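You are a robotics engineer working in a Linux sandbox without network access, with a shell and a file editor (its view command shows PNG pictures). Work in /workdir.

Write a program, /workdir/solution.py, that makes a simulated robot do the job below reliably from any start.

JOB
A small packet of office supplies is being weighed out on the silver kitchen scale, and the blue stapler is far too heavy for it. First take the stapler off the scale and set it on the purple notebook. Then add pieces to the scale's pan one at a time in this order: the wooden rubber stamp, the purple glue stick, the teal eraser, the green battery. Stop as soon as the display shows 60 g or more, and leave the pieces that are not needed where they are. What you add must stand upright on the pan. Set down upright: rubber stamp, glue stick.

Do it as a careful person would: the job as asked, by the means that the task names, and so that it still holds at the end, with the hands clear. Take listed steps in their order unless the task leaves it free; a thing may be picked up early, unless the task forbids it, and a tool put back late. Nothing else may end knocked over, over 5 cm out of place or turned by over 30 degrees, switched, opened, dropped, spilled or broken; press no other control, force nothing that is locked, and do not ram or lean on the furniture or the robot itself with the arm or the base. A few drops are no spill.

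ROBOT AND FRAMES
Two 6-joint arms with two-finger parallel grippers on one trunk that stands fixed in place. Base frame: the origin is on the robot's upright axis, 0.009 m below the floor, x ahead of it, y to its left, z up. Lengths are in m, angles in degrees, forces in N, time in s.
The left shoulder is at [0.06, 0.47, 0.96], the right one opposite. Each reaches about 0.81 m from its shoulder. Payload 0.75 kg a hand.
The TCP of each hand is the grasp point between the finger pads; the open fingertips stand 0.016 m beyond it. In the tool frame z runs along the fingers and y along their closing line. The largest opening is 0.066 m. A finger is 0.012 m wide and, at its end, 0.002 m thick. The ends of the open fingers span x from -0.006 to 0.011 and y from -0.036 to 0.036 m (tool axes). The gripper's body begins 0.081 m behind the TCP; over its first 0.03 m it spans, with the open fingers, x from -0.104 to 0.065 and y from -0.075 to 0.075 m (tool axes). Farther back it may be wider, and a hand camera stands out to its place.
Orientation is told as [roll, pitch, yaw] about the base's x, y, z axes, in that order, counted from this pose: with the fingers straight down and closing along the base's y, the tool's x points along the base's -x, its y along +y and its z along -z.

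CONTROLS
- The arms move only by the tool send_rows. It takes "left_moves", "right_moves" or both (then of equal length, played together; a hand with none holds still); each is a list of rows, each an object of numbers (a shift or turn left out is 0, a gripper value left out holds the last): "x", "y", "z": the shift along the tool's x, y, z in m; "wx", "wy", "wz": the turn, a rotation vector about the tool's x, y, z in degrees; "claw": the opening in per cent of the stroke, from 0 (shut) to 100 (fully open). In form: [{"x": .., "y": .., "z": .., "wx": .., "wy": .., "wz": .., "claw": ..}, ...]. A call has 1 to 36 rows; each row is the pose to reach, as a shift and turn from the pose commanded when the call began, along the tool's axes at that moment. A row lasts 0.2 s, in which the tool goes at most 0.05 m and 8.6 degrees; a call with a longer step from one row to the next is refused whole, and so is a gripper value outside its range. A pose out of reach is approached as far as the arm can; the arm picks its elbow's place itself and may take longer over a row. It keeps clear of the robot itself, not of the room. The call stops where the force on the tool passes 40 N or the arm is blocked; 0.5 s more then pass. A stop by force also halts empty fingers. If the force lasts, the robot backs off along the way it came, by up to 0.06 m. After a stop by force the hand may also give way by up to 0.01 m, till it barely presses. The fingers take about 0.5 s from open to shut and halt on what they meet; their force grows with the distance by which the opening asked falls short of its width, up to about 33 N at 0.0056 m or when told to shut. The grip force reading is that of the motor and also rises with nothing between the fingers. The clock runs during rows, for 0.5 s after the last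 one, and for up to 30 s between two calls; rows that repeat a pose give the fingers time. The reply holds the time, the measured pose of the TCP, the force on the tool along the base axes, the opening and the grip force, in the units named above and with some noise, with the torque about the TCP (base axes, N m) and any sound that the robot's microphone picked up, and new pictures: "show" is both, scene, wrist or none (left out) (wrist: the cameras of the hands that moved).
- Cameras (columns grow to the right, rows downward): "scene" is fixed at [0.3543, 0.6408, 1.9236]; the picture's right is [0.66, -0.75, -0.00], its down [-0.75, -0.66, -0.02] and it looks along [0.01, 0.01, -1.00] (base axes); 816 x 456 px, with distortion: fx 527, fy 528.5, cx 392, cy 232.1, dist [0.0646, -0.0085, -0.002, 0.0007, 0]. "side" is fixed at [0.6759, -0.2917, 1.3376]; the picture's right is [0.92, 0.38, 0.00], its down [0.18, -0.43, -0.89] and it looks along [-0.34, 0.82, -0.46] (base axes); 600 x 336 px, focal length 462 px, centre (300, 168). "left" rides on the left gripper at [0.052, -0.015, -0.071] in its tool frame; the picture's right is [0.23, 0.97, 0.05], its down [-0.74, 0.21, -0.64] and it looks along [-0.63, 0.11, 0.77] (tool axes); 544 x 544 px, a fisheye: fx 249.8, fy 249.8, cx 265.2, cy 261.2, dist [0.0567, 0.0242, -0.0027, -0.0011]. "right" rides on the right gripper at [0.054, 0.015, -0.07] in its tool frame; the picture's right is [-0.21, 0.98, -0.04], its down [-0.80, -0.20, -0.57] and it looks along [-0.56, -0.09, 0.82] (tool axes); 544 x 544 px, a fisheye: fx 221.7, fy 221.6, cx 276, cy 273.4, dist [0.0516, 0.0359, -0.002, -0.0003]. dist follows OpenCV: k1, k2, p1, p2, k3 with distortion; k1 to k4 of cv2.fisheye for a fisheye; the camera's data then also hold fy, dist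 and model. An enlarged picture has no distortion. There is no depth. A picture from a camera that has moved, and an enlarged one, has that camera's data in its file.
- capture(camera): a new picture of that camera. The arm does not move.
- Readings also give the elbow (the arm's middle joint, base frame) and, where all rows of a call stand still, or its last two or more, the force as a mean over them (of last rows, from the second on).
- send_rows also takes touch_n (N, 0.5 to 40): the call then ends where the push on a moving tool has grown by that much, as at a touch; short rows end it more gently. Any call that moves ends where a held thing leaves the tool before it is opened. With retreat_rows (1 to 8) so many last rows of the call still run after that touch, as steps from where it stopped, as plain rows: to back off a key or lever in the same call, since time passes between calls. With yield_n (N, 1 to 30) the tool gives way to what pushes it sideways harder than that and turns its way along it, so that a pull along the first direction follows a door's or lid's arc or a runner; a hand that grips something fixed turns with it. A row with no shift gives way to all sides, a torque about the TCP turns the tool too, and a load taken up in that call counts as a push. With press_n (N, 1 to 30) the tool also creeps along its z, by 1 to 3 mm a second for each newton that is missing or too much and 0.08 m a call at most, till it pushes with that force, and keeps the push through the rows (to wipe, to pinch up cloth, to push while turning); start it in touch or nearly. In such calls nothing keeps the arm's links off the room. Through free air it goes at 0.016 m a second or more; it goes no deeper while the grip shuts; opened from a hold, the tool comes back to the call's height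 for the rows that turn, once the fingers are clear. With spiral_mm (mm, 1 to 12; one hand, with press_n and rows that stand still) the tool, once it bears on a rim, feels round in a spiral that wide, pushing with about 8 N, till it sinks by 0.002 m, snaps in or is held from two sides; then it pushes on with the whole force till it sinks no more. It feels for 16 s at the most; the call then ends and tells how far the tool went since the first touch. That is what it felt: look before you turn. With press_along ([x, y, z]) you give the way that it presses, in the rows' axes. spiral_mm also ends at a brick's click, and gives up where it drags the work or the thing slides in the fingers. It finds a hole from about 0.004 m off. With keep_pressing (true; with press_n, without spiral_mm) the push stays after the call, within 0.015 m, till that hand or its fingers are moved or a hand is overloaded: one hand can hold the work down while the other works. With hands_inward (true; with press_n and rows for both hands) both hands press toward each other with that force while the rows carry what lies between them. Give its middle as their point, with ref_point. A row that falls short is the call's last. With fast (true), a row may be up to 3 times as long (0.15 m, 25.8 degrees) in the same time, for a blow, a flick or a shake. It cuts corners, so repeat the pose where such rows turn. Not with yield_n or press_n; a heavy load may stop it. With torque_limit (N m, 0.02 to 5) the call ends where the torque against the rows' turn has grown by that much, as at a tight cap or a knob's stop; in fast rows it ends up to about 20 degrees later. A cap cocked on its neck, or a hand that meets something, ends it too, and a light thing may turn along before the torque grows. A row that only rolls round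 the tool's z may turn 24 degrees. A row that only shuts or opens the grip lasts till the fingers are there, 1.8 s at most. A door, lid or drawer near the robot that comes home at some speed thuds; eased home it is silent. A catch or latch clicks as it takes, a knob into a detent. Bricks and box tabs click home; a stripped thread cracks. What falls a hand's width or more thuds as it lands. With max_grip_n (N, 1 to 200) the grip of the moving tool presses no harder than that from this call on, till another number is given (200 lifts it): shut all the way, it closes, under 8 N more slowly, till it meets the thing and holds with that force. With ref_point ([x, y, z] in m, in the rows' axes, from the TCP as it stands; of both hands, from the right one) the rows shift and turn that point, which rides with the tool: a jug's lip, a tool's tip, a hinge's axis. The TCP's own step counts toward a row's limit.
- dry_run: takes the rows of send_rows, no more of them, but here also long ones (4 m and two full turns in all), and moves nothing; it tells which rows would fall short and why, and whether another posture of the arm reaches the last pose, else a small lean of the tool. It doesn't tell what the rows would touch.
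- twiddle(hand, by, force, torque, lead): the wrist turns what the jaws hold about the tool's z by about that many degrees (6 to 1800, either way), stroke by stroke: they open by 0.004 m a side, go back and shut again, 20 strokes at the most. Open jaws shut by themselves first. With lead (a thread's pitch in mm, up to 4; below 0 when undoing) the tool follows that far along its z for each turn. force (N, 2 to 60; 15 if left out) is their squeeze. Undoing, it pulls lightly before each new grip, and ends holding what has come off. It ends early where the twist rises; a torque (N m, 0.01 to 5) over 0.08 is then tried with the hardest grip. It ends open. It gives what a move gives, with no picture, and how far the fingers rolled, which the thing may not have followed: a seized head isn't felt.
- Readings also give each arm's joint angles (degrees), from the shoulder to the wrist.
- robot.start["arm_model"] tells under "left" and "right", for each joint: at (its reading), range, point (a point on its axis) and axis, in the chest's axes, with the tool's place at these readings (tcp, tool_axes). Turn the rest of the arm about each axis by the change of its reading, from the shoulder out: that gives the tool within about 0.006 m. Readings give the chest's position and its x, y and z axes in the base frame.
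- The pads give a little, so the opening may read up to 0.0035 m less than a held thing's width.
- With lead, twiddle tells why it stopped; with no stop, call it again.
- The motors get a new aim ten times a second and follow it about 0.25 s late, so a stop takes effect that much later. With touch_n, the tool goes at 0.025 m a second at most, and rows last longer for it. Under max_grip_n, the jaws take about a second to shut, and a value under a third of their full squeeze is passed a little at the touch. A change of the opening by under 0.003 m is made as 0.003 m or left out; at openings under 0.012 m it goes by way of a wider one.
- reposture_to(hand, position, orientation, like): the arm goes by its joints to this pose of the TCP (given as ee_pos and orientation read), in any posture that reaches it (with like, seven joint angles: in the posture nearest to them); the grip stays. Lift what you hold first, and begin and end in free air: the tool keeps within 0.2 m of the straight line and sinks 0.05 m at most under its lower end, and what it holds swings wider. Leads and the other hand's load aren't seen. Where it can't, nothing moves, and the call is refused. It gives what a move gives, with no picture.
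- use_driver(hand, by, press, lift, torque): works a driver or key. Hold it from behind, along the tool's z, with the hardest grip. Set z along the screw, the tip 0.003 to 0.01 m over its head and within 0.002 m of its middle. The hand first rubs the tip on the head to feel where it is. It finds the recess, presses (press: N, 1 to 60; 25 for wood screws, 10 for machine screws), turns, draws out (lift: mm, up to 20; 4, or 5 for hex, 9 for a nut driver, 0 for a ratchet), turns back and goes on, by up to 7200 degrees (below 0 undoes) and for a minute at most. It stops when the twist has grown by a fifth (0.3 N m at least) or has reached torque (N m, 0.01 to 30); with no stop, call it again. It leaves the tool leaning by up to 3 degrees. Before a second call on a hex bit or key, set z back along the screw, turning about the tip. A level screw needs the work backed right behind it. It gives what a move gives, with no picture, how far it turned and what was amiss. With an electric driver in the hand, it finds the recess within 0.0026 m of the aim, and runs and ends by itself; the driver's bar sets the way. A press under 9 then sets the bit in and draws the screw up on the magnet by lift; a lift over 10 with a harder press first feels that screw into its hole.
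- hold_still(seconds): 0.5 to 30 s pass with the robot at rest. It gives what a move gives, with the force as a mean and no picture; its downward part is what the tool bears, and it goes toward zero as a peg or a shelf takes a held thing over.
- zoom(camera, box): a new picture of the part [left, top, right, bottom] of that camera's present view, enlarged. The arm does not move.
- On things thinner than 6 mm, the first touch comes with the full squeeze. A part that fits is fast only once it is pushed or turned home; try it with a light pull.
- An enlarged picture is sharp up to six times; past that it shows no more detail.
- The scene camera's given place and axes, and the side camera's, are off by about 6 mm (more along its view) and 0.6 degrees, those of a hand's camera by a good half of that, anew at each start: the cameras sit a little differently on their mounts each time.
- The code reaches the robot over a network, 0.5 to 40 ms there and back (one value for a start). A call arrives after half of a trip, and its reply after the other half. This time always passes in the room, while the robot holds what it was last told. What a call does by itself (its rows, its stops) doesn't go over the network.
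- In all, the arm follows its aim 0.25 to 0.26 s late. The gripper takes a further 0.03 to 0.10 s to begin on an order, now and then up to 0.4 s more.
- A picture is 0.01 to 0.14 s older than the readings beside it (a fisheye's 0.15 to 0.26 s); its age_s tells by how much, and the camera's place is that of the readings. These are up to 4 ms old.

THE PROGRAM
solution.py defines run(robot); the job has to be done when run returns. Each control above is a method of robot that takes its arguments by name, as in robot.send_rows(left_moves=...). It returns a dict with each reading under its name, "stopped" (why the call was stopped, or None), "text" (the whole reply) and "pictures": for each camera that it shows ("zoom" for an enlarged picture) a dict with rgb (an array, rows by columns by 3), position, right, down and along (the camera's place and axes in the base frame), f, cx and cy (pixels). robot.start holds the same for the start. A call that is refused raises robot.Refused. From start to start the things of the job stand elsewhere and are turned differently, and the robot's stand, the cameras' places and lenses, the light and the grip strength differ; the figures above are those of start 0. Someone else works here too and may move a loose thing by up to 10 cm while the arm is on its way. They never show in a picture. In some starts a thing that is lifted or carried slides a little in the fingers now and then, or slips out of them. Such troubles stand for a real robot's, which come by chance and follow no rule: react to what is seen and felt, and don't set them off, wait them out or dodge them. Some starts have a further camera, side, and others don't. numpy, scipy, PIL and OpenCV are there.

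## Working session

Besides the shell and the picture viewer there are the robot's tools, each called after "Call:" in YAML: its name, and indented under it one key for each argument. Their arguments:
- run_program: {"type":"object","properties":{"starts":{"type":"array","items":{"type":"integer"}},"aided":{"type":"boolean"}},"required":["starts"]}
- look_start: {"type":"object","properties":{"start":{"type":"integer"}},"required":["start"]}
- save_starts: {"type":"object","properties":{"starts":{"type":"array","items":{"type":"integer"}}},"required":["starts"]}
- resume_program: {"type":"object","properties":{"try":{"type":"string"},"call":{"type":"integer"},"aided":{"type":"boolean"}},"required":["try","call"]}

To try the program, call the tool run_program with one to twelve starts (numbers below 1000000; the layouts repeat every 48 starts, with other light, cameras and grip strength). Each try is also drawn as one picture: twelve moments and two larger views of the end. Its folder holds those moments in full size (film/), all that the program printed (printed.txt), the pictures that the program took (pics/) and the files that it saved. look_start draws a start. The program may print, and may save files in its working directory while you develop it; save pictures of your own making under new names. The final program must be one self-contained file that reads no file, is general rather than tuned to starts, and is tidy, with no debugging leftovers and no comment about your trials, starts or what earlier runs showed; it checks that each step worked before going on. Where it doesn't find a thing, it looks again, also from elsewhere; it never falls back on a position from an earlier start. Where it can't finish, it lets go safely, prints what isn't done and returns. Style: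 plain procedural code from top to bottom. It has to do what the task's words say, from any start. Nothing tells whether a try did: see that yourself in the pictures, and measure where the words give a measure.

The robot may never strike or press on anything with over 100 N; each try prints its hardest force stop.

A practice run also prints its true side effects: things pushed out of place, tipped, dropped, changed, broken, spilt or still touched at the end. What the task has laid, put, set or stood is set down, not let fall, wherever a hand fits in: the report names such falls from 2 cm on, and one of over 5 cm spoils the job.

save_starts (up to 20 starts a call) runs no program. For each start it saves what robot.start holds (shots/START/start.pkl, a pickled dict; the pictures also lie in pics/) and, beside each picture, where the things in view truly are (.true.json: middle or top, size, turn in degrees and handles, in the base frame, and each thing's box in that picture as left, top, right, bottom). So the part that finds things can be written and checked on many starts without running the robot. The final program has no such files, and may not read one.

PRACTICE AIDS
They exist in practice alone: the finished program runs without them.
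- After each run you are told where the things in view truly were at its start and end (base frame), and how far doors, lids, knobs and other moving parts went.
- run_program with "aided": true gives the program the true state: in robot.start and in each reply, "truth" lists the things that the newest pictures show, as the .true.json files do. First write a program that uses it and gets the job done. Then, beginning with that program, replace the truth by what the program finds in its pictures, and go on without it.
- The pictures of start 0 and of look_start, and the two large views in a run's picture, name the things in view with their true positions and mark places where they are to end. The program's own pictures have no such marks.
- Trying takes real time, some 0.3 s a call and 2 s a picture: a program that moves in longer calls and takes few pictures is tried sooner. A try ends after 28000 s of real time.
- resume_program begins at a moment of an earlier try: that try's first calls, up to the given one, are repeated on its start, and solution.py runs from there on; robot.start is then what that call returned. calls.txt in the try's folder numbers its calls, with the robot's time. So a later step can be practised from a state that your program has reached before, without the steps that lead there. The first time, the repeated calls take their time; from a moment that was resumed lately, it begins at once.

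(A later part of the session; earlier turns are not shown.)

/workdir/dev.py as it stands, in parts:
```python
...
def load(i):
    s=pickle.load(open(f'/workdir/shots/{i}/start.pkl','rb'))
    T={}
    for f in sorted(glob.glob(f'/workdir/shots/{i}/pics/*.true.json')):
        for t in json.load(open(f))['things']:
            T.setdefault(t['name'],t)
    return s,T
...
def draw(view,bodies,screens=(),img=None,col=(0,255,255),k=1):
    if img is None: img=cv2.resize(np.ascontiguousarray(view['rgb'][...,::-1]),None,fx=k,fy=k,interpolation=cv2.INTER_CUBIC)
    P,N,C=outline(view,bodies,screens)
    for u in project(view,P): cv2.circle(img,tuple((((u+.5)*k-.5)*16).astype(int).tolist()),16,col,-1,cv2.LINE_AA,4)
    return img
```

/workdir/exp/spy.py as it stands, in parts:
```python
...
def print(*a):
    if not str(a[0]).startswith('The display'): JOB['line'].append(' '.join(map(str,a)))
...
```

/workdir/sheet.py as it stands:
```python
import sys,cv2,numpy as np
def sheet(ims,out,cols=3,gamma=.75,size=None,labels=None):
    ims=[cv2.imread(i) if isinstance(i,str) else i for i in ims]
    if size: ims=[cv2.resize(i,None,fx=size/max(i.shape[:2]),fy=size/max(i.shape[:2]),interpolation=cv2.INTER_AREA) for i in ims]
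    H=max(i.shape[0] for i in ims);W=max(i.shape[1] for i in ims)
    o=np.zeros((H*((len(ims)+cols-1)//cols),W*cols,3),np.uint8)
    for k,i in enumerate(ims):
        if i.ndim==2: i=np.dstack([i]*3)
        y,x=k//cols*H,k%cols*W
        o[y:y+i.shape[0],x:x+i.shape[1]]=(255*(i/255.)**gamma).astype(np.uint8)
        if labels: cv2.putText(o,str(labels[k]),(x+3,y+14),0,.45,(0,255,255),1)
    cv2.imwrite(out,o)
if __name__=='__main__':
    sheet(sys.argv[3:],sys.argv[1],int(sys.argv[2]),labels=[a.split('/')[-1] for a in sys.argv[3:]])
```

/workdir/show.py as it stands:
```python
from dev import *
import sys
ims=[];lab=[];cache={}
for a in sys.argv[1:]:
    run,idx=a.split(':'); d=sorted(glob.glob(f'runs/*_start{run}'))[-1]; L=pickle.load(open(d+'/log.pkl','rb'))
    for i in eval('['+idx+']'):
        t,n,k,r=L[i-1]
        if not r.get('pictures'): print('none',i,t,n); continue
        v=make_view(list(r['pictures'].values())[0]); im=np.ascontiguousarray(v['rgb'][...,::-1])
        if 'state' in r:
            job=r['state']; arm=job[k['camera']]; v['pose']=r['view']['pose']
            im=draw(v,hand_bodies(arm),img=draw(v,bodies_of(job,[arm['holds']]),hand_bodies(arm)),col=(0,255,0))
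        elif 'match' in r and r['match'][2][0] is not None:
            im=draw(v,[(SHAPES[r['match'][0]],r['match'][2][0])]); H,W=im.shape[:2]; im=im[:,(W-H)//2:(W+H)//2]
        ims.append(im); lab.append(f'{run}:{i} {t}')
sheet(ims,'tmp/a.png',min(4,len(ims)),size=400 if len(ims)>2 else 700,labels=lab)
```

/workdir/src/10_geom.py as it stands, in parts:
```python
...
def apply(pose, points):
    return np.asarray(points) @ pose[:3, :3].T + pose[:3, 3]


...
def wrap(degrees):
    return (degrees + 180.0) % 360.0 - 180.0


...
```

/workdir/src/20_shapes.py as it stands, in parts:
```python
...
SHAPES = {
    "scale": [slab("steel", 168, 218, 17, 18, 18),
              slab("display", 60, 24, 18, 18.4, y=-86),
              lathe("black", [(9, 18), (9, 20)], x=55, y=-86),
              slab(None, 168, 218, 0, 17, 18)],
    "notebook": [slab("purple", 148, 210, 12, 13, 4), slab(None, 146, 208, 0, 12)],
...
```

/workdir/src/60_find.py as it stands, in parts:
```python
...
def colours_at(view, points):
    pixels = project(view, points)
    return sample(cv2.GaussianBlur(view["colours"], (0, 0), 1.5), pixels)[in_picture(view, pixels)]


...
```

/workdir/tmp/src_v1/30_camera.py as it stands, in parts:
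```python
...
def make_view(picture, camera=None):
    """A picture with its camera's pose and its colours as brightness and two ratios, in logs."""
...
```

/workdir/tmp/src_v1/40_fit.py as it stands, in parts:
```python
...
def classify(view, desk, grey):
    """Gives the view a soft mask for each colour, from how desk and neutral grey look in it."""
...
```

Call:
run_program:
  starts: [132,133,134,135]

```text
start 132: the program ran to its end; ended at 272 s after 243 calls; force stops 0; side effects: none; picture: runs/015_start132/film.png
truly, at the start (base frame, m): stapler middle [0.617, 0.457, 0.793], turned -87.0 degrees; notebook middle [0.515, 0.705, 0.765], turned 6.0 degrees; rubber stamp middle [0.361, 0.591, 0.798], turned -167.0 degrees; kitchen scale pan top [0.617, 0.457, 0.777], turned -87.0 degrees; glue stick middle [0.381, 0.296, 0.807], turned -3.0 degrees; eraser middle [0.395, 0.378, 0.764], turned -62.0 degrees; kitchen scale tare button middle [0.517, 0.396, 0.778], slid to -0.0 (shut 0.0, open 0.002); punch pins middle [0.542, 0.156, 0.8], slid to -0.0 (shut 0.0, open 0.008); punch lever middle [0.576, 0.154, 0.824], turned to -0.0 degrees (shut 0.0, open 30.0); hole punch middle [0.566, 0.154, 0.782], turned -93.0 degrees; battery middle [0.554, 0.297, 0.766], turned -102.0 degrees; stapler arm middle [0.61, 0.456, 0.815], turned to -0.0 degrees (shut 0.0, open 6.0); kitchen scale middle [0.599, 0.456, 0.768], turned -87.0 degrees
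truly, at the end (base frame, m): stapler middle [0.521, 0.708, 0.788], turned -25.0 degrees; notebook middle [0.515, 0.705, 0.765], turned 6.0 degrees; rubber stamp middle [0.648, 0.472, 0.816], turned 123.0 degrees; kitchen scale pan top [0.617, 0.457, 0.777], turned -87.0 degrees; glue stick middle [0.587, 0.456, 0.825], turned 15.0 degrees; copier power button middle [0.371, -0.631, 1.032], slid to -0.0 (shut 0.0, open 0.002); eraser middle [0.395, 0.378, 0.764], turned -62.0 degrees
truly, parts that move: kitchen scale tare button slides from 0 (shut) to 2 (open) mm: -0 at the start, -0 to -0 on the way, -0 at the end; punch pins slides from 0 (shut) to 8 (open) mm: -0 at the start, -0 to -0 on the way, -0 at the end; punch lever turns from 0 (shut) to 30 (open) degrees: -0 at the start, -0 to -0 on the way, -0 at the end; stapler arm turns from 0 (shut) to 6 (open) degrees: -0 at the start, -0 to -0 on the way, -0 at the end; clear key slides from 0 (shut) to 2 (open) mm: -0 at the start, -0 to -0 on the way, -0 at the end; one key slides from 0 (shut) to 2 (open) mm: -0 at the start, -0 to -0 on the way, -0 at the end; black clip jaw turns from 0 (shut) to 30 (open) degrees: -0 at the start, -0 to -0 on the way, -0 at the end; four key slides from 0 (shut) to 2 (open) mm: -0 at the start, -0 to -0 on the way, -0 at the end
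stapl l2 DROP Xcarry@27 stapl l1 g-1 =0 | stamp l3 DROP Xcarry@92 stamp l10 g1 stamp l6 g0 =45 | glue  l1 DROP Xcarry@195 glue  l1 g1 =85 | Done.

start 133: the program ran to its end; ended at 251 s after 232 calls; force stops 0; side effects: none; picture: runs/015_start133/film.png
truly, at the start (base frame, m): stapler middle [0.524, 0.032, 0.776], turned -84.0 degrees; notebook middle [0.394, 0.257, 0.749], turned 1.0 degrees; rubber stamp middle [0.323, 0.077, 0.781], turned 59.0 degrees; kitchen scale pan top [0.524, 0.032, 0.76], turned -84.0 degrees; glue stick middle [0.439, -0.204, 0.791], turned -163.0 degrees; eraser middle [0.304, -0.106, 0.748], turned -77.0 degrees; kitchen scale tare button middle [0.426, -0.033, 0.761], slid to -0.0 (shut 0.0, open 0.002); stapler arm middle [0.517, 0.031, 0.799], turned to -0.0 degrees (shut 0.0, open 6.0); kitchen scale middle [0.506, 0.03, 0.751], turned -84.0 degrees; battery middle [0.546, -0.113, 0.749], turned -96.0 degrees; punch lever middle [0.556, -0.271, 0.808], turned to -0.0 degrees (shut 0.0, open 30.0); hole punch middle [0.547, -0.269, 0.766], turned -103.0 degrees; clear key middle [0.704, -0.168, 0.758], slid to -0.0 (shut 0.0, open 0.002); document middle [0.655, 0.436, 0.744], its own corners [[0.475, 0.465, 0.743], [0.568, 0.276, 0.745], [0.834, 0.407, 0.746], [0.742, 0.595, 0.746]], 100% lying open; zero key middle [0.7, -0.195, 0.758], slid to -0.0 (shut 0.0, open 0.002); document middle [0.551, 0.53, 0.744], its own corners [[0.419, 0.654, 0.742], [0.39, 0.446, 0.745], [0.684, 0.405, 0.743], [0.713, 0.613, 0.745]], 100% lying open
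truly, at the end (base frame, m): stapler middle [0.4, 0.262, 0.771], turned -29.0 degrees; notebook middle [0.394, 0.257, 0.749], turned 1.0 degrees; rubber stamp middle [0.535, 0.064, 0.799], turned 22.0 degrees; kitchen scale pan top [0.524, 0.032, 0.76], turned -84.0 degrees; glue stick middle [0.498, 0.0, 0.809], turned 170.0 degrees; stapler arm middle [0.397, 0.256, 0.794], turned to -0.0 degrees (shut 0.0, open 6.0); document middle [0.551, 0.53, 0.744], its own corners [[0.419, 0.654, 0.742], [0.39, 0.446, 0.745], [0.684, 0.405, 0.743], [0.713, 0.613, 0.745]], 100% lying open; punch lever middle [0.556, -0.271, 0.808], turned to -0.0 degrees (shut 0.0, open 30.0); punch pins middle [0.524, -0.264, 0.784], slid to -0.0 (shut 0.0, open 0.008); document middle [0.583, 0.564, 0.744], its own corners [[0.451, 0.69, 0.744], [0.421, 0.482, 0.743], [0.715, 0.439, 0.743], [0.745, 0.647, 0.748]], 100% lying open; hole punch middle [0.547, -0.269, 0.766], turned -103.0 degrees
truly, parts that move: kitchen scale tare button slides from 0 (shut) to 2 (open) mm: -0 at the start, -0 to -0 on the way, -0 at the end; stapler arm turns from 0 (shut) to 6 (open) degrees: -0 at the start, -0 to -0 on the way, -0 at the end; punch lever turns from 0 (shut) to 30 (open) degrees: -0 at the start, -0 to -0 on the way, -0 at the end; clear key slides from 0 (shut) to 2 (open) mm: -0 at the start, -0 to -0 on the way, -0 at the end; zero key slides from 0 (shut) to 2 (open) mm: -0 at the start, -0 to -0 on the way, -0 at the end; punch pins slides from 0 (shut) to 8 (open) mm: -0 at the start, -0 to -0 on the way, -0 at the end; silver clip jaw turns from 0 (shut) to 30 (open) degrees: -0 at the start, -0 to -0 on the way, -0 at the end; one key slides from 0 (shut) to 2 (open) mm: -0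 at the start, -0 to -0 on the way, -0 at the end
stapl l4 Xtake@17 stapl l3 Xtake@34 stapl l2 DROP Xcarry@62 stapl l1 g-15 =0 | stamp l4 DROP Xcarry@128 stamp l3 g-1 =45 | glue  r3 DROP Xcarry@189 glue  r3 g1 =85 | Done.

start 134: the program ran to its end; ended at 230 s after 235 calls; force stops 0; side effects: none; picture: runs/015_start134/film.png
truly, at the start (base frame, m): stapler middle [0.504, -0.072, 0.784], turned -86.0 degrees; notebook middle [0.427, 0.147, 0.756], turned -7.0 degrees; rubber stamp middle [0.243, 0.022, 0.789], turned 96.0 degrees; kitchen scale pan top [0.504, -0.072, 0.768], turned -86.0 degrees; glue stick middle [0.398, -0.199, 0.798], turned -18.0 degrees; kitchen scale tare button middle [0.404, -0.134, 0.769], slid to -0.0 (shut 0.0, open 0.002); stapler arm middle [0.497, -0.073, 0.806], turned to -0.0 degrees (shut 0.0, open 6.0); battery middle [0.424, -0.263, 0.757], turned -102.0 degrees; eraser middle [0.283, -0.144, 0.755], turned -91.0 degrees; punch lever middle [0.519, -0.362, 0.815], turned to -0.0 degrees (shut 0.0, open 30.0); kitchen scale middle [0.486, -0.073, 0.759], turned -86.0 degrees; hole punch middle [0.51, -0.363, 0.773], turned -86.0 degrees; document middle [0.62, 0.405, 0.751], its own corners [[0.507, 0.548, 0.75], [0.448, 0.346, 0.752], [0.733, 0.263, 0.75], [0.792, 0.464, 0.752]], 100% lying open; document middle [0.708, 0.297, 0.751], its own corners [[0.535, 0.352, 0.75], [0.599, 0.152, 0.752], [0.882, 0.242, 0.753], [0.818, 0.442, 0.753]], 100% lying open; clear key middle [0.634, -0.351, 0.765], slid to -0.0 (shut 0.0, open 0.002); document middle [0.729, 0.277, 0.752], its own corners [[0.556, 0.331, 0.752], [0.62, 0.131, 0.751], [0.903, 0.222, 0.755], [0.839, 0.422, 0.752]], 100%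 lying open
truly, at the end (base frame, m): stapler middle [0.439, 0.088, 0.779], turned -56.0 degrees; notebook middle [0.427, 0.147, 0.756], turned -7.0 degrees; rubber stamp middle [0.519, -0.039, 0.807], turned 15.0 degrees; kitchen scale pan top [0.504, -0.072, 0.768], turned -86.0 degrees; glue stick middle [0.477, -0.104, 0.816], turned -74.0 degrees; punch lever middle [0.519, -0.362, 0.815], turned to -0.0 degrees (shut 0.0, open 30.0); hole punch middle [0.51, -0.363, 0.773], turned -86.0 degrees; battery middle [0.424, -0.263, 0.757], turned -102.0 degrees; eraser middle [0.283, -0.144, 0.755], turned -91.0 degrees
truly, parts that move: kitchen scale tare button slides from 0 (shut) to 2 (open) mm: -0 at the start, -0 to -0 on the way, -0 at the end; stapler arm turns from 0 (shut) to 6 (open) degrees: -0 at the start, -0 to -0 on the way, -0 at the end; punch lever turns from 0 (shut) to 30 (open) degrees: -0 at the start, -0 to -0 on the way, -0 at the end; clear key slides from 0 (shut) to 2 (open) mm: -0 at the start, -0 to -0 on the way, -0 at the end; punch pins slides from 0 (shut) to 8 (open) mm: -0 at the start, -0 to -0 on the way, 0 at the end; four key slides from 0 (shut) to 2 (open) mm: -0 at the start, -0 to -0 on the way, -0 at the end; silver clip jaw turns from 0 (shut) to 30 (open) degrees: -0 at the start, -0 to -0 on the way, -0 at the end; seven key slides from 0 (shut) to 2 (open) mm: -0 at the start, -0 to -0 on the way, -0 at the end
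stapl r5 DROP Xcarry@31 =0 | stamp r4 DROP Xcarry@66 stamp r2 g2 =45 | glue  r2 s4/3 DROP Xcarry@132 glue  r20 g0 glue  r6 g1 =85 | Done.

start 135: the program ran to its end; ended at 232 s after 202 calls; force stops 0; side effects: none; picture: runs/015_start135/film.png
truly, at the start (base frame, m): stapler middle [0.535, -0.028, 0.789], turned -85.0 degrees; notebook middle [0.467, 0.21, 0.761], turned -1.0 degrees; rubber stamp middle [0.248, 0.047, 0.794], turned 173.0 degrees; kitchen scale pan top [0.535, -0.028, 0.773], turned -85.0 degrees; glue stick middle [0.382, -0.158, 0.803], turned -128.0 degrees; eraser middle [0.296, -0.094, 0.761], turned -96.0 degrees; kitchen scale tare button middle [0.436, -0.092, 0.774], slid to -0.0 (shut 0.0, open 0.002); stapler arm middle [0.528, -0.029, 0.812], turned to -0.0 degrees (shut 0.0, open 6.0); kitchen scale middle [0.517, -0.03, 0.764], turned -85.0 degrees; punch pins middle [0.517, -0.319, 0.797], slid to -0.0 (shut 0.0, open 0.008); punch lever middle [0.55, -0.317, 0.82], turned to -0.0 degrees (shut 0.0, open 30.0); battery middle [0.566, -0.159, 0.762], turned -72.0 degrees; hole punch middle [0.541, -0.317, 0.778], turned -86.0 degrees; clear key middle [0.644, -0.285, 0.77], slid to -0.0 (shut 0.0, open 0.002); one key middle [0.666, -0.271, 0.77], slid to -0.0 (shut 0.0, open 0.002); zero key middle [0.659, -0.308, 0.77], slid to -0.0 (shut 0.0, open 0.002)
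truly, at the end (base frame, m): stapler middle [0.472, 0.221, 0.784], turned -47.0 degrees; notebook middle [0.467, 0.21, 0.761], turned -1.0 degrees; rubber stamp middle [0.552, -0.025, 0.812], turned -10.0 degrees; kitchen scale pan top [0.535, -0.028, 0.773], turned -85.0 degrees; glue stick middle [0.51, -0.072, 0.821], turned -122.0 degrees; punch pins middle [0.517, -0.319, 0.797], slid to -0.0 (shut 0.0, open 0.008); punch lever middle [0.55, -0.317, 0.82], turned to -0.0 degrees (shut 0.0, open 30.0); hole punch middle [0.541, -0.317, 0.778], turned -86.0 degrees; stapler arm middle [0.467, 0.217, 0.807], turned to -0.0 degrees (shut 0.0, open 6.0)
truly, parts that move: kitchen scale tare button slides from 0 (shut) to 2 (open) mm: -0 at the start, -0 to -0 on the way, -0 at the end; stapler arm turns from 0 (shut) to 6 (open) degrees: -0 at the start, -0 to -0 on the way, -0 at the end; punch pins slides from 0 (shut) to 8 (open) mm: -0 at the start, -0 to -0 on the way, -0 at the end; punch lever turns from 0 (shut) to 30 (open) degrees: -0 at the start, -0 to -0 on the way, -0 at the end; clear key slides from 0 (shut) to 2 (open) mm: -0 at the start, -0 to -0 on the way, -0 at the end; one key slides from 0 (shut) to 2 (open) mm: -0 at the start, -0 to -0 on the way, -0 at the end; zero key slides from 0 (shut) to 2 (open) mm: -0 at the start, -0 to -0 on the way, -0 at the end; four key slides from 0 (shut) to 2 (open) mm: -0 at the start, -0 to -0 on the way, -0 at the end
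stapl l8 DROP Xcarry@29 stapl l3 g1 =0 | stamp r5 DROP Xcarry@89 stamp r10 g-0 =45 | glue  r4 DROP Xcarry@158 glue  r4 g1 =85 | Done.
```

```bash
cd /workdir && awk '$1<100' runs/015_start133/trace.txt | cut -c1-150; echo; awk '$1>130' runs/015_start134/trace.txt | cut -c1-150;  python show.py 133:17,30,32,34,69,75,79,82 134:141,146,150,153
```

```text
 11 survey True L0.738 sl72 ne80 sp93 sm77 ge97 es55 bt93  scale[508  35] noteb[400 262] stapl[526  37] stamp[326  82] glue [ 441 -200] erase[ 302 -10
 11 PLAN stapler left c3.9 lean 43 to [400 262 751]
 13 look l 0.96 [ 2  9 -7] [-1  1 -4] sight stapler 0.97 [-1  0]
 15 look l 0.96 [ 3 10 -7] [-1  1 -4] sight stapler 1.00 [0 0]
 17 look l 0.35 [ 3 10 -7] [-1  1 -4] sight stapler 0.00 None
 17 FAIL take
 30 survey True L0.738 sl87 ne78 sp41 sp46 sp3 sp1 sm77 ge96 es68 bt89  scale[508  35] noteb[400 261] stapl[535  94] stamp[326  82] glue [ 441 -200] e
 30 PLAN stapler left c2.9 lean 35 to [400 261 751]
 32 look l 0.57 [-1  9 -6] [ 0  1 -3] sight stapler 0.45 [ 0 -1]
 34 look l 0.47 [ 0 10 -7] [ 0  0 -4] sight stapler 0.29 None
 34 FAIL take
 46 survey True L0.738 sl87 ne77 sp40 sp44 sp74 sm77 ge95 es69 bt94  scale[508  35] noteb[400 261] stapl[477  82] stamp[326  82] glue [ 441 -200] eras
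 46 PLAN stapler left c2.3 lean 15 to [400 261 751]
 48 look l 0.80 [ 3  8 -3] [ 0  2 -3] sight stapler 1.00 [-1  0]
 50 look l 0.80 [ 1  7 -4] [ 0  1 -4] sight stapler 0.98 [0 0]
 52 look l 0.88 [ 1  7 -4] [ 0  0 -4] sight stapler 0.98 [0 0]
 57 look l 0.86 [ 1  6 -4] [ 0  1 -4]
 59 look l 0.90 [ 1  6 -5] [ 0  1 -4] held 0.74 0.74/0.84 tilt 0 h 37 o 31.4 sup 1.00/45
 61 look l 0.87 [ 2  7 -4] [ 0  2 -4] held 0.74 0.66/0.76 tilt 0 h 37 o 31.4 sup 0.74/31
 62 DROP
 62 FAIL carry
 74 survey True L0.738 sl95 ne76 sp74 sm78 ge96 es47 es55 bt88  scale[508  35] noteb[399 263] stapl[447 150] stamp[326  82] glue [ 441 -200] erase[ 30
 74 PLAN stapler left c1.4 lean 0 to [399 263 751]
 76 look l 0.66 [ 3  9 -2] [ 0  2 -3] sight stapler 0.73 [3 1]
 78 look l 0.66 [ 1  5 -2] [ 0  1 -3] sight stapler 0.48 [0 0]
 80 look l 0.49 [ 3  5 -5] [-1  1 -4] sight stapler 0.49 [0 0]
 83 look l 0.79 [ 2  6 -3] [ 0  2 -4]
 85 look l 0.73 [ 1  6 -3] [ 0  2 -4] held 0.41 0.37/0.47 tilt 1 h 38 o 27.2 sup 0.61/33
 88 look l 0.85 [ 1  6 -3] [ 0  1 -4] held 0.41 0.38/0.48 tilt 1 h 36 o 27.2 sup 0.74/38
 90 look l 0.75 [ 2  6 -3] [ 0  1 -4] held 0.41 0.38/0.48 tilt 0 h 34 o 27.2 sup 0.75/44 sight notebook 0.75 [0 0]
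 92 look l 0.69 [ 2  6 -3] [ 0  1 -4] held 0.41 0.37/0.47 tilt 0 h 23 o 27.2 sup 0.69/42

131 look r 0.92 [ 0  1 -4] [-1  2  1] held 0.93 0.94/1.04 tilt 2 h 43 o 23.2 sup 0.99/105
132 DROP
132 FAIL carry
148 survey True L0.749 sl97 ne88 sp89 sm59 ge0 ge98 es91 bt48 bt51 bt0 bt0 bt0  scale[489 -68] noteb[431 152] stapl[440  93] stamp[521 -33] glue [ 567
148 PLAN glue stick right c19.7 lean 10 to [ 369 -219  761]
151 look r 0.88 [11  7 -1] [ 1  0 -1] sight glue stick 1.00 [0 0]
154 look r 0.83 [10  6 -4] [1 0 0] sight glue stick 1.00 [0 0]
157 look r 0.87 [10  6 -4] [2 0 0] sight glue stick 0.93 [0 0]
160 look r 0.80 [10  6 -4] [2 0 0]
162 look r 0.70 [10  5 -4] [2 0 0] held 0.77 0.74/0.84 tilt 90 h 28 o 23.6 sup 0.85/13
164 look r 0.79 [10  6 -4] [2 0 0] held 0.77 0.91/1.01 tilt 91 h 50 o 23.6 sup 0.88/41
166 look r 0.73 [10  5 -4] [2 0 0] held 0.77 0.87/0.97 tilt 90 h 48 o 23.6 sup 1.00/10
168 look r 0.67 [ 6  5 -5] [2 0 0] held 0.77 0.89/0.99 tilt 89 h 28 o 23.6 sup 0.00/0
170 look r 0.63 [ 6  5 -5] [ 2  0 -1] held 0.77 0.89/0.99 tilt 90 h 25 o 23.6 sup 0.00/0
175 lowered gap 0.3
191 survey True L0.749 sl97 ne87 sp84 sm59 ge96 es93 bt48 bt49 bt0 bt0 bt0  scale[489 -68] noteb[431 152] stapl[440  93] stamp[521 -33] glue [ 373 -21
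191 PLAN glue stick right c6.4 lean 40 to [479 -99 767]
194 look r 0.86 [11  9  5] [0 1 0] sight glue stick 0.96 [0 0]
196 look r 0.82 [12  9  5] [0 1 0] sight glue stick 1.00 [0 0]
198 look r 0.87 [14  9  5] [0 1 0] sight glue stick 0.99 [0 0]
201 look r 0.75 [14 10  5] [0 1 0]
204 look r 0.79 [13 10  5] [0 1 1] held 0.82 0.81/0.91 tilt 89 h 32 o 23.6 sup 0.80/10
206 look r 0.72 [11 10  4] [1 0 0] held 0.82 0.67/0.77 tilt 76 h 32 o 23.6 sup 0.90/29
208 look r 0.82 [7 8 3] [2 0 1] held 0.82 0.87/0.97 tilt 58 h 51 o 23.6 sup 0.94/62
210 look r 0.61 [6 8 2] [2 0 0] held 0.82 0.83/0.93 tilt 38 h 48 o 23.6 sup 0.70/67
212 look r 0.76 [ 5  4 -4] [1 0 0] held 0.82 0.61/0.71 tilt 19 h 41 o 23.6 sup 0.89/55
214 look r 0.90 [ 4  3 -6] [1 0 0] held 0.82 0.48/0.58 tilt 0 h 41 o 23.6 sup 1.00/27 sight scale 1.00 [0 0]
216 look r 0.85 [ 4  3 -6] [1 0 0] held 0.82 0.52/0.62 tilt 0 h 29 o 23.6 sup 1.00/28
220 lowered gap 0.8
235 survey True L0.749 sl96 ne87 sp90 sm58 ge98 es92 bt48 bt48 bt0 bt0 bt0  scale[489 -68] noteb[431 152] stapl[440  93] stamp[521 -33] glue [481 -99]
236 weigh 85
none 75 take send_rows
none 79 take send_rows
none 82 take send_rows
none 150 take send_rows
none 153 take send_rows
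```

View /workdir/tmp/a.png

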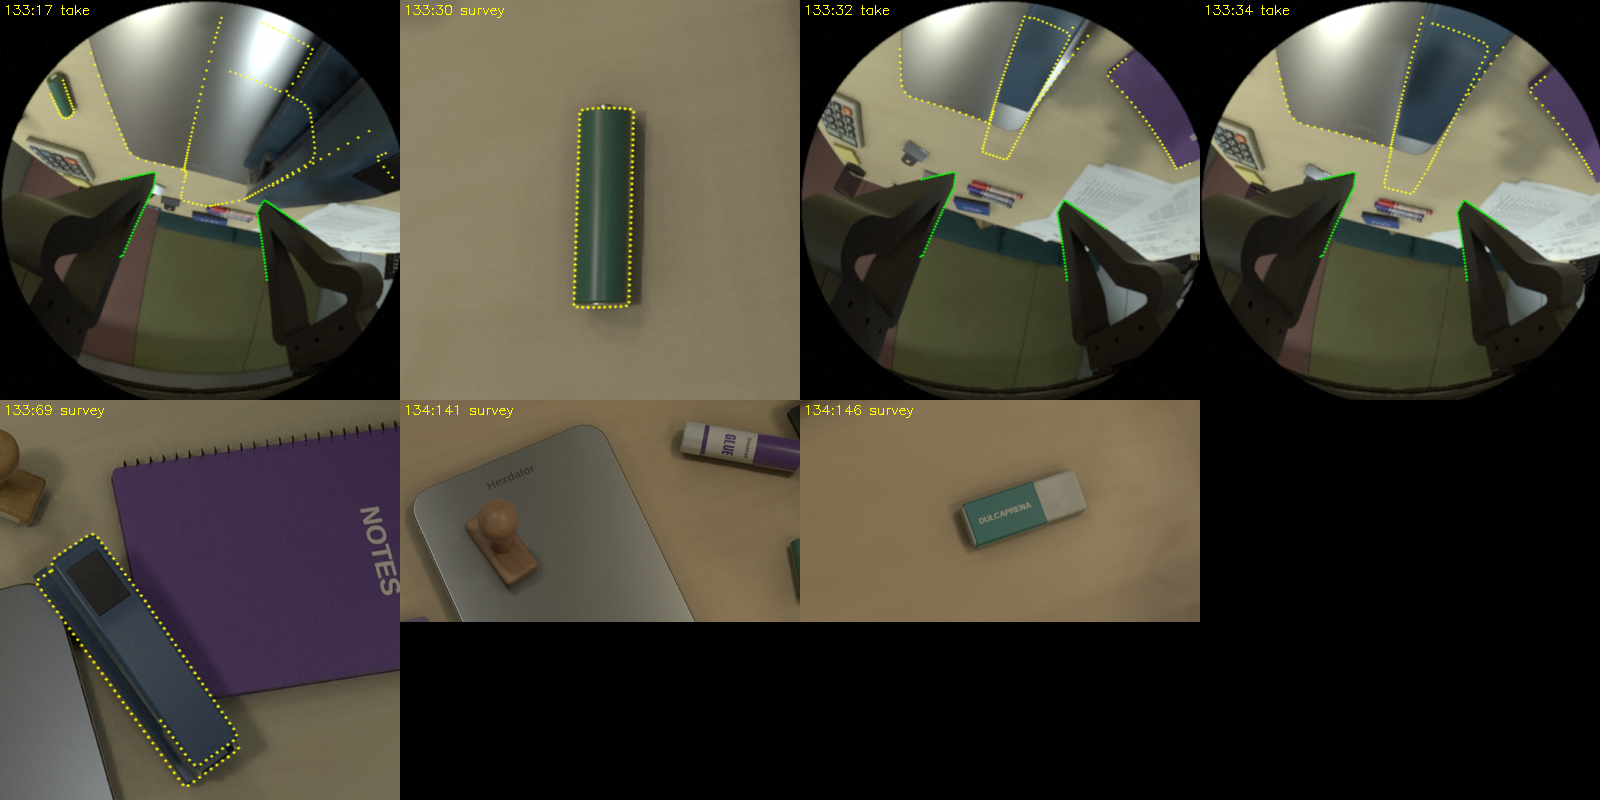

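```bash
cd /workdir && cat masks.py; cat > tmp/zm.py <<'E'
from dev import *
import sys
ims=[];lab=[]
for a in sys.argv[2:]:
    run,idx=a.split(':'); d=sorted(glob.glob(f'runs/*_start{run}'))[-1]; L=pickle.load(open(d+'/log.pkl','rb'))
    for i in eval('['+idx+']'):
        t,n,k,r=L[i-1]; S=next(x[3] for x in L[i-1:] if 'survey' in x[3])
        v=make_view(list(r['pictures'].values())[0]); classify(v,**S['scene']); im=np.ascontiguousarray(v['rgb'][...,::-1])
        if 'match' in r and r['match'][2][0] is not None: im=draw(v,[(SHAPES[r['match'][0]],r['match'][2][0])]); print(i,r['match'][0],r['match'][1],r['match'][2][1])
        ims+=[im,cv2.cvtColor((v['masks'][sys.argv[1]]*255).astype(np.uint8),cv2.COLOR_GRAY2BGR)]; lab+=[f'{run}:{i}','']
    print(S['scene'])
sheet(ims,'tmp/a.png',4,size=400,labels=lab)
E
python -c "exec(open('tmp/zm.py').read())" blue 133:20,23,24,25
```

```text
from dev import *
import sys
ims=[];lab=[]
for a in sys.argv[1:]:
    run,idx=a.split(':'); d=sorted(glob.glob(f'runs/*_start{run}'))[-1]; L=pickle.load(open(d+'/log.pkl','rb'))
    for i in eval('['+idx+']'):
        t,n,k,r=L[i-1]; v=make_view(list(r['pictures'].values())[0])
        S=next(x[3] for x in L[i-1:] if 'survey' in x[3])['scene']
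        c=r.get('view',S); classify(v,c['desk'],c['grey']); print(run,i,'desk',c['desk'],'grey',c['grey'],'d-g',(c['desk']-c['grey'])[1:],'scene d-g',(S['desk']-S['grey'])[1:])
        m=sum(v['masks'][q][...,None]*np.array(col) for q,col in (('purple',(255,0,255)),('blue',(255,0,0)),('wood',(0,128,255)),('teal',(128,128,0)),('green',(0,255,0)),('steel',(90,90,90))))
        im=np.clip(m,0,255).astype(np.uint8); rgb=np.ascontiguousarray(v['rgb'][...,::-1])
        if 'state' in r:
            job=r['state']; arm=job[k['camera']]; v['pose']=r['view']['pose']
            rgb=draw(v,hand_bodies(arm),img=draw(v,bodies_of(job,[arm['holds']]),hand_bodies(arm)),col=(0,255,0)); print('mount',difference(inverse(arm['pose'])@v['given'],arm['mount'])*[1e3,1e3,1e3,57,57,57])
        elif r.get('match') and r['match'][2][0] is not None: rgb=draw(v,[(SHAPES[r['match'][0]],r['match'][2][0])])
        if n=='zoom': H,W=im.shape[:2]; im=im[:,(W-H)//2:(W+H)//2]; rgb=rgb[:,(W-H)//2:(W+H)//2]
        ims+=[rgb,im]; lab+=[f'{run}:{i}','']
sheet(ims,'tmp/a.png',4,size=380,labels=lab)
23 stapler [0.527 0.037 0.801] 0.4095238095238095
24 stapler [0.56  0.09  0.783] 0.46153846153846156
25 stapler [0.67  0.335 0.783] 0.02727272727272727
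{'desk': array([ 4.57 ,  0.099, -0.31 ], dtype=float32), 'grey': array([ 3.79 ,  0.043, -0.086], dtype=float32)}
```

View /workdir/tmp/a.png

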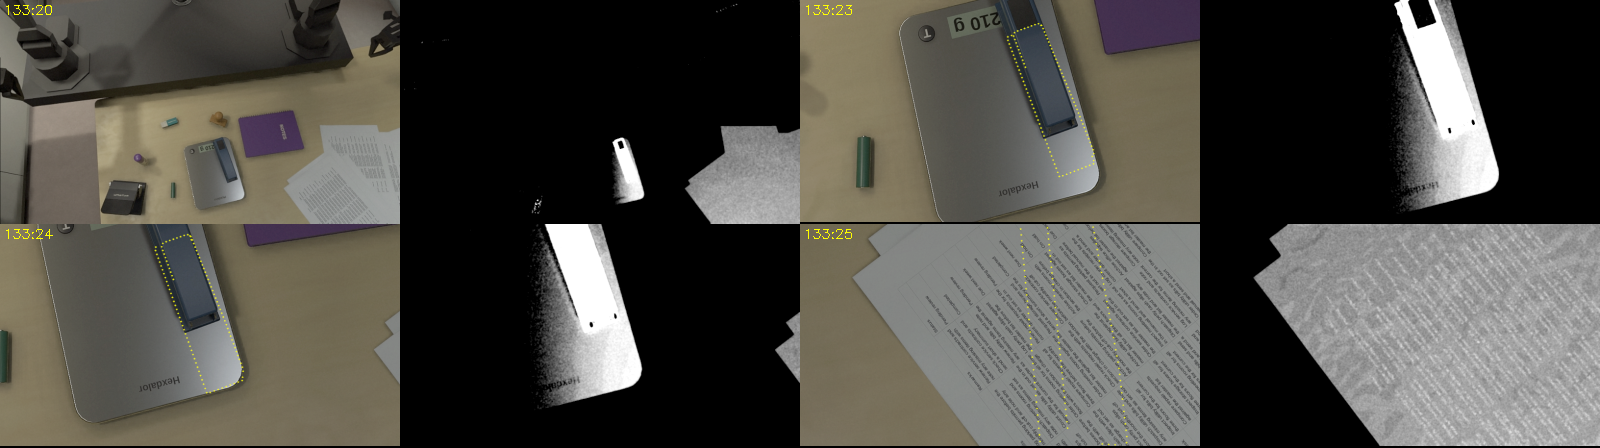

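```bash
cd /workdir && cat tmp/findtest.py; cat > tmp/bluestat.py <<'E'
from dev import *
import matplotlib
E
cat > tmp/bluestat.py <<'E'
from dev import *
img=np.full((600,1200,3),255,np.uint8)
def plot(c,view,col,off=0):
    l=c[:,0]-view['desk'][0]; r,b=(c[:,1:]-view['grey'][1:]).T; s=np.hypot(r,b); h=np.degrees(np.arctan2(b,r)); ok=np.abs(wrap(h-137))<30
    for x,y in zip(l[ok],s[ok]): cv2.circle(img,(int(off+400+x*200),int(590-y*700)),1,col,-1)
rng=np.random.default_rng(0)
for d in sorted(glob.glob('runs/0*_start*/log.pkl')):
    L=pickle.load(open(d,'rb'))
    try: S=next(x[3] for x in L if 'survey' in x[3] and 'scene' in x[3])
    except Exception: continue
    th=S['survey']['things']
    if 'stapler' not in th: continue
    y=rng.uniform(-15,60,30); top=apply(th['stapler'],np.c_[rng.uniform(-8,8,30),y,56-(y+22)*.156]/1000)
    p=np.c_[rng.uniform(-75,75,150),rng.uniform(-60,100,150),np.full(150,18)]/1000; pan=apply(th['scale'],p[np.abs(p[:,0])>.05])
    v=make_view(next(x[3] for x in L[1:] if x[1]=='capture')['pictures']['scene']); v.update(S['scene'])
    plot(colours_at(v,top),v,(255,0,0)); plot(colours_at(v,pan),v,(0,0,255))
    r=next(x[3] for x in L if 'view' in x[3]); v=make_view(list(r['pictures'].values())[0]); v.update(r['view'])
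    plot(colours_at(v,top),v,(255,0,0),600); plot(colours_at(v,pan),v,(0,0,255),600)
for off in (0,600):
    for x in np.arange(-1.5,1,.5): cv2.line(img,(int(off+400+x*200),0),(int(off+400+x*200),600),(200,200,200)); cv2.putText(img,'%.1f'%x,(int(off+400+x*200),12),0,.4,(0,0,0))
for y in np.arange(0,.9,.1): cv2.line(img,(0,int(590-y*700)),(1200,int(590-y*700)),(200,200,200)); cv2.putText(img,'%.1f'%y,(0,int(590-y*700)),0,.4,(0,0,0))
cv2.imwrite('tmp/a.png',img)
E
python -c "exec(open('tmp/bluestat.py').read())"
```

```text
from dev import *
import time,sys
ims=[];lab=[]
for s in (0,1,2,3,4,5,6,7,8,9,12,16):
    L=pickle.load(open(f'runs/007_start{s}/log.pkl','rb')); D={t:r for t,n,k,r in L if n in('capture','zoom')}
    P=true_poses({t['name']:t for t in D['scene 0']['truth']}|load(s)[1])
    job={'level':.75,'things':{}}; v=scene_view(job,D['scene 0']['pictures']['scene']); out=[]; t0=time.time()
    for n in SHAPES:
        best=(None,0,-1,v)
        for j,pl in enumerate(likely_places(job,v,n)):
            z=v; tag='zoom %s 0'%{'stapler':'scale'}.get(n,n)
            if tag in D and np.linalg.norm(pl[:2]-P[n][:2,3])<.06: z=make_view(D[tag]['pictures']['zoom']); classify(z,v['desk'],v['grey'])
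            p,sc=match(job,z,n,pl)
            if n=='scale' and p is not None: p,sc=refine(z,n,p,[],10,20)
            if sc>best[1]: best=(p,sc,j,z)
            if sc>.7: break
        p,sc,j,z=best
        if p is None: out.append(n+' none'); continue
        job['things'][n]=p
        if n=='scale': job['level']=p[2,3]; M=P['scale']@inverse(p)
        if s in(0,1,9) and n in('scale','notebook','glue stick','stamp'): ims.append(draw(z,[(SHAPES[n],p)])[:,180:636])
        d=difference(P[n],M@p) if n in P and n!='battery' else np.zeros(6)
        out.append('%s %.2f #%d %s %.0f'%(n[:5],sc,j,(d[:2]*1000).round().astype(int),np.degrees(d[5]) if n not in('glue stick',) else tilt(p)))
    print(s,'dz %.0f'%(1000*(job['level']-P['scale'][2,3])),' | '.join(out),'%.0fs'%(time.time()-t0))
sheet(ims,'tmp/a.png',4,size=400)
```

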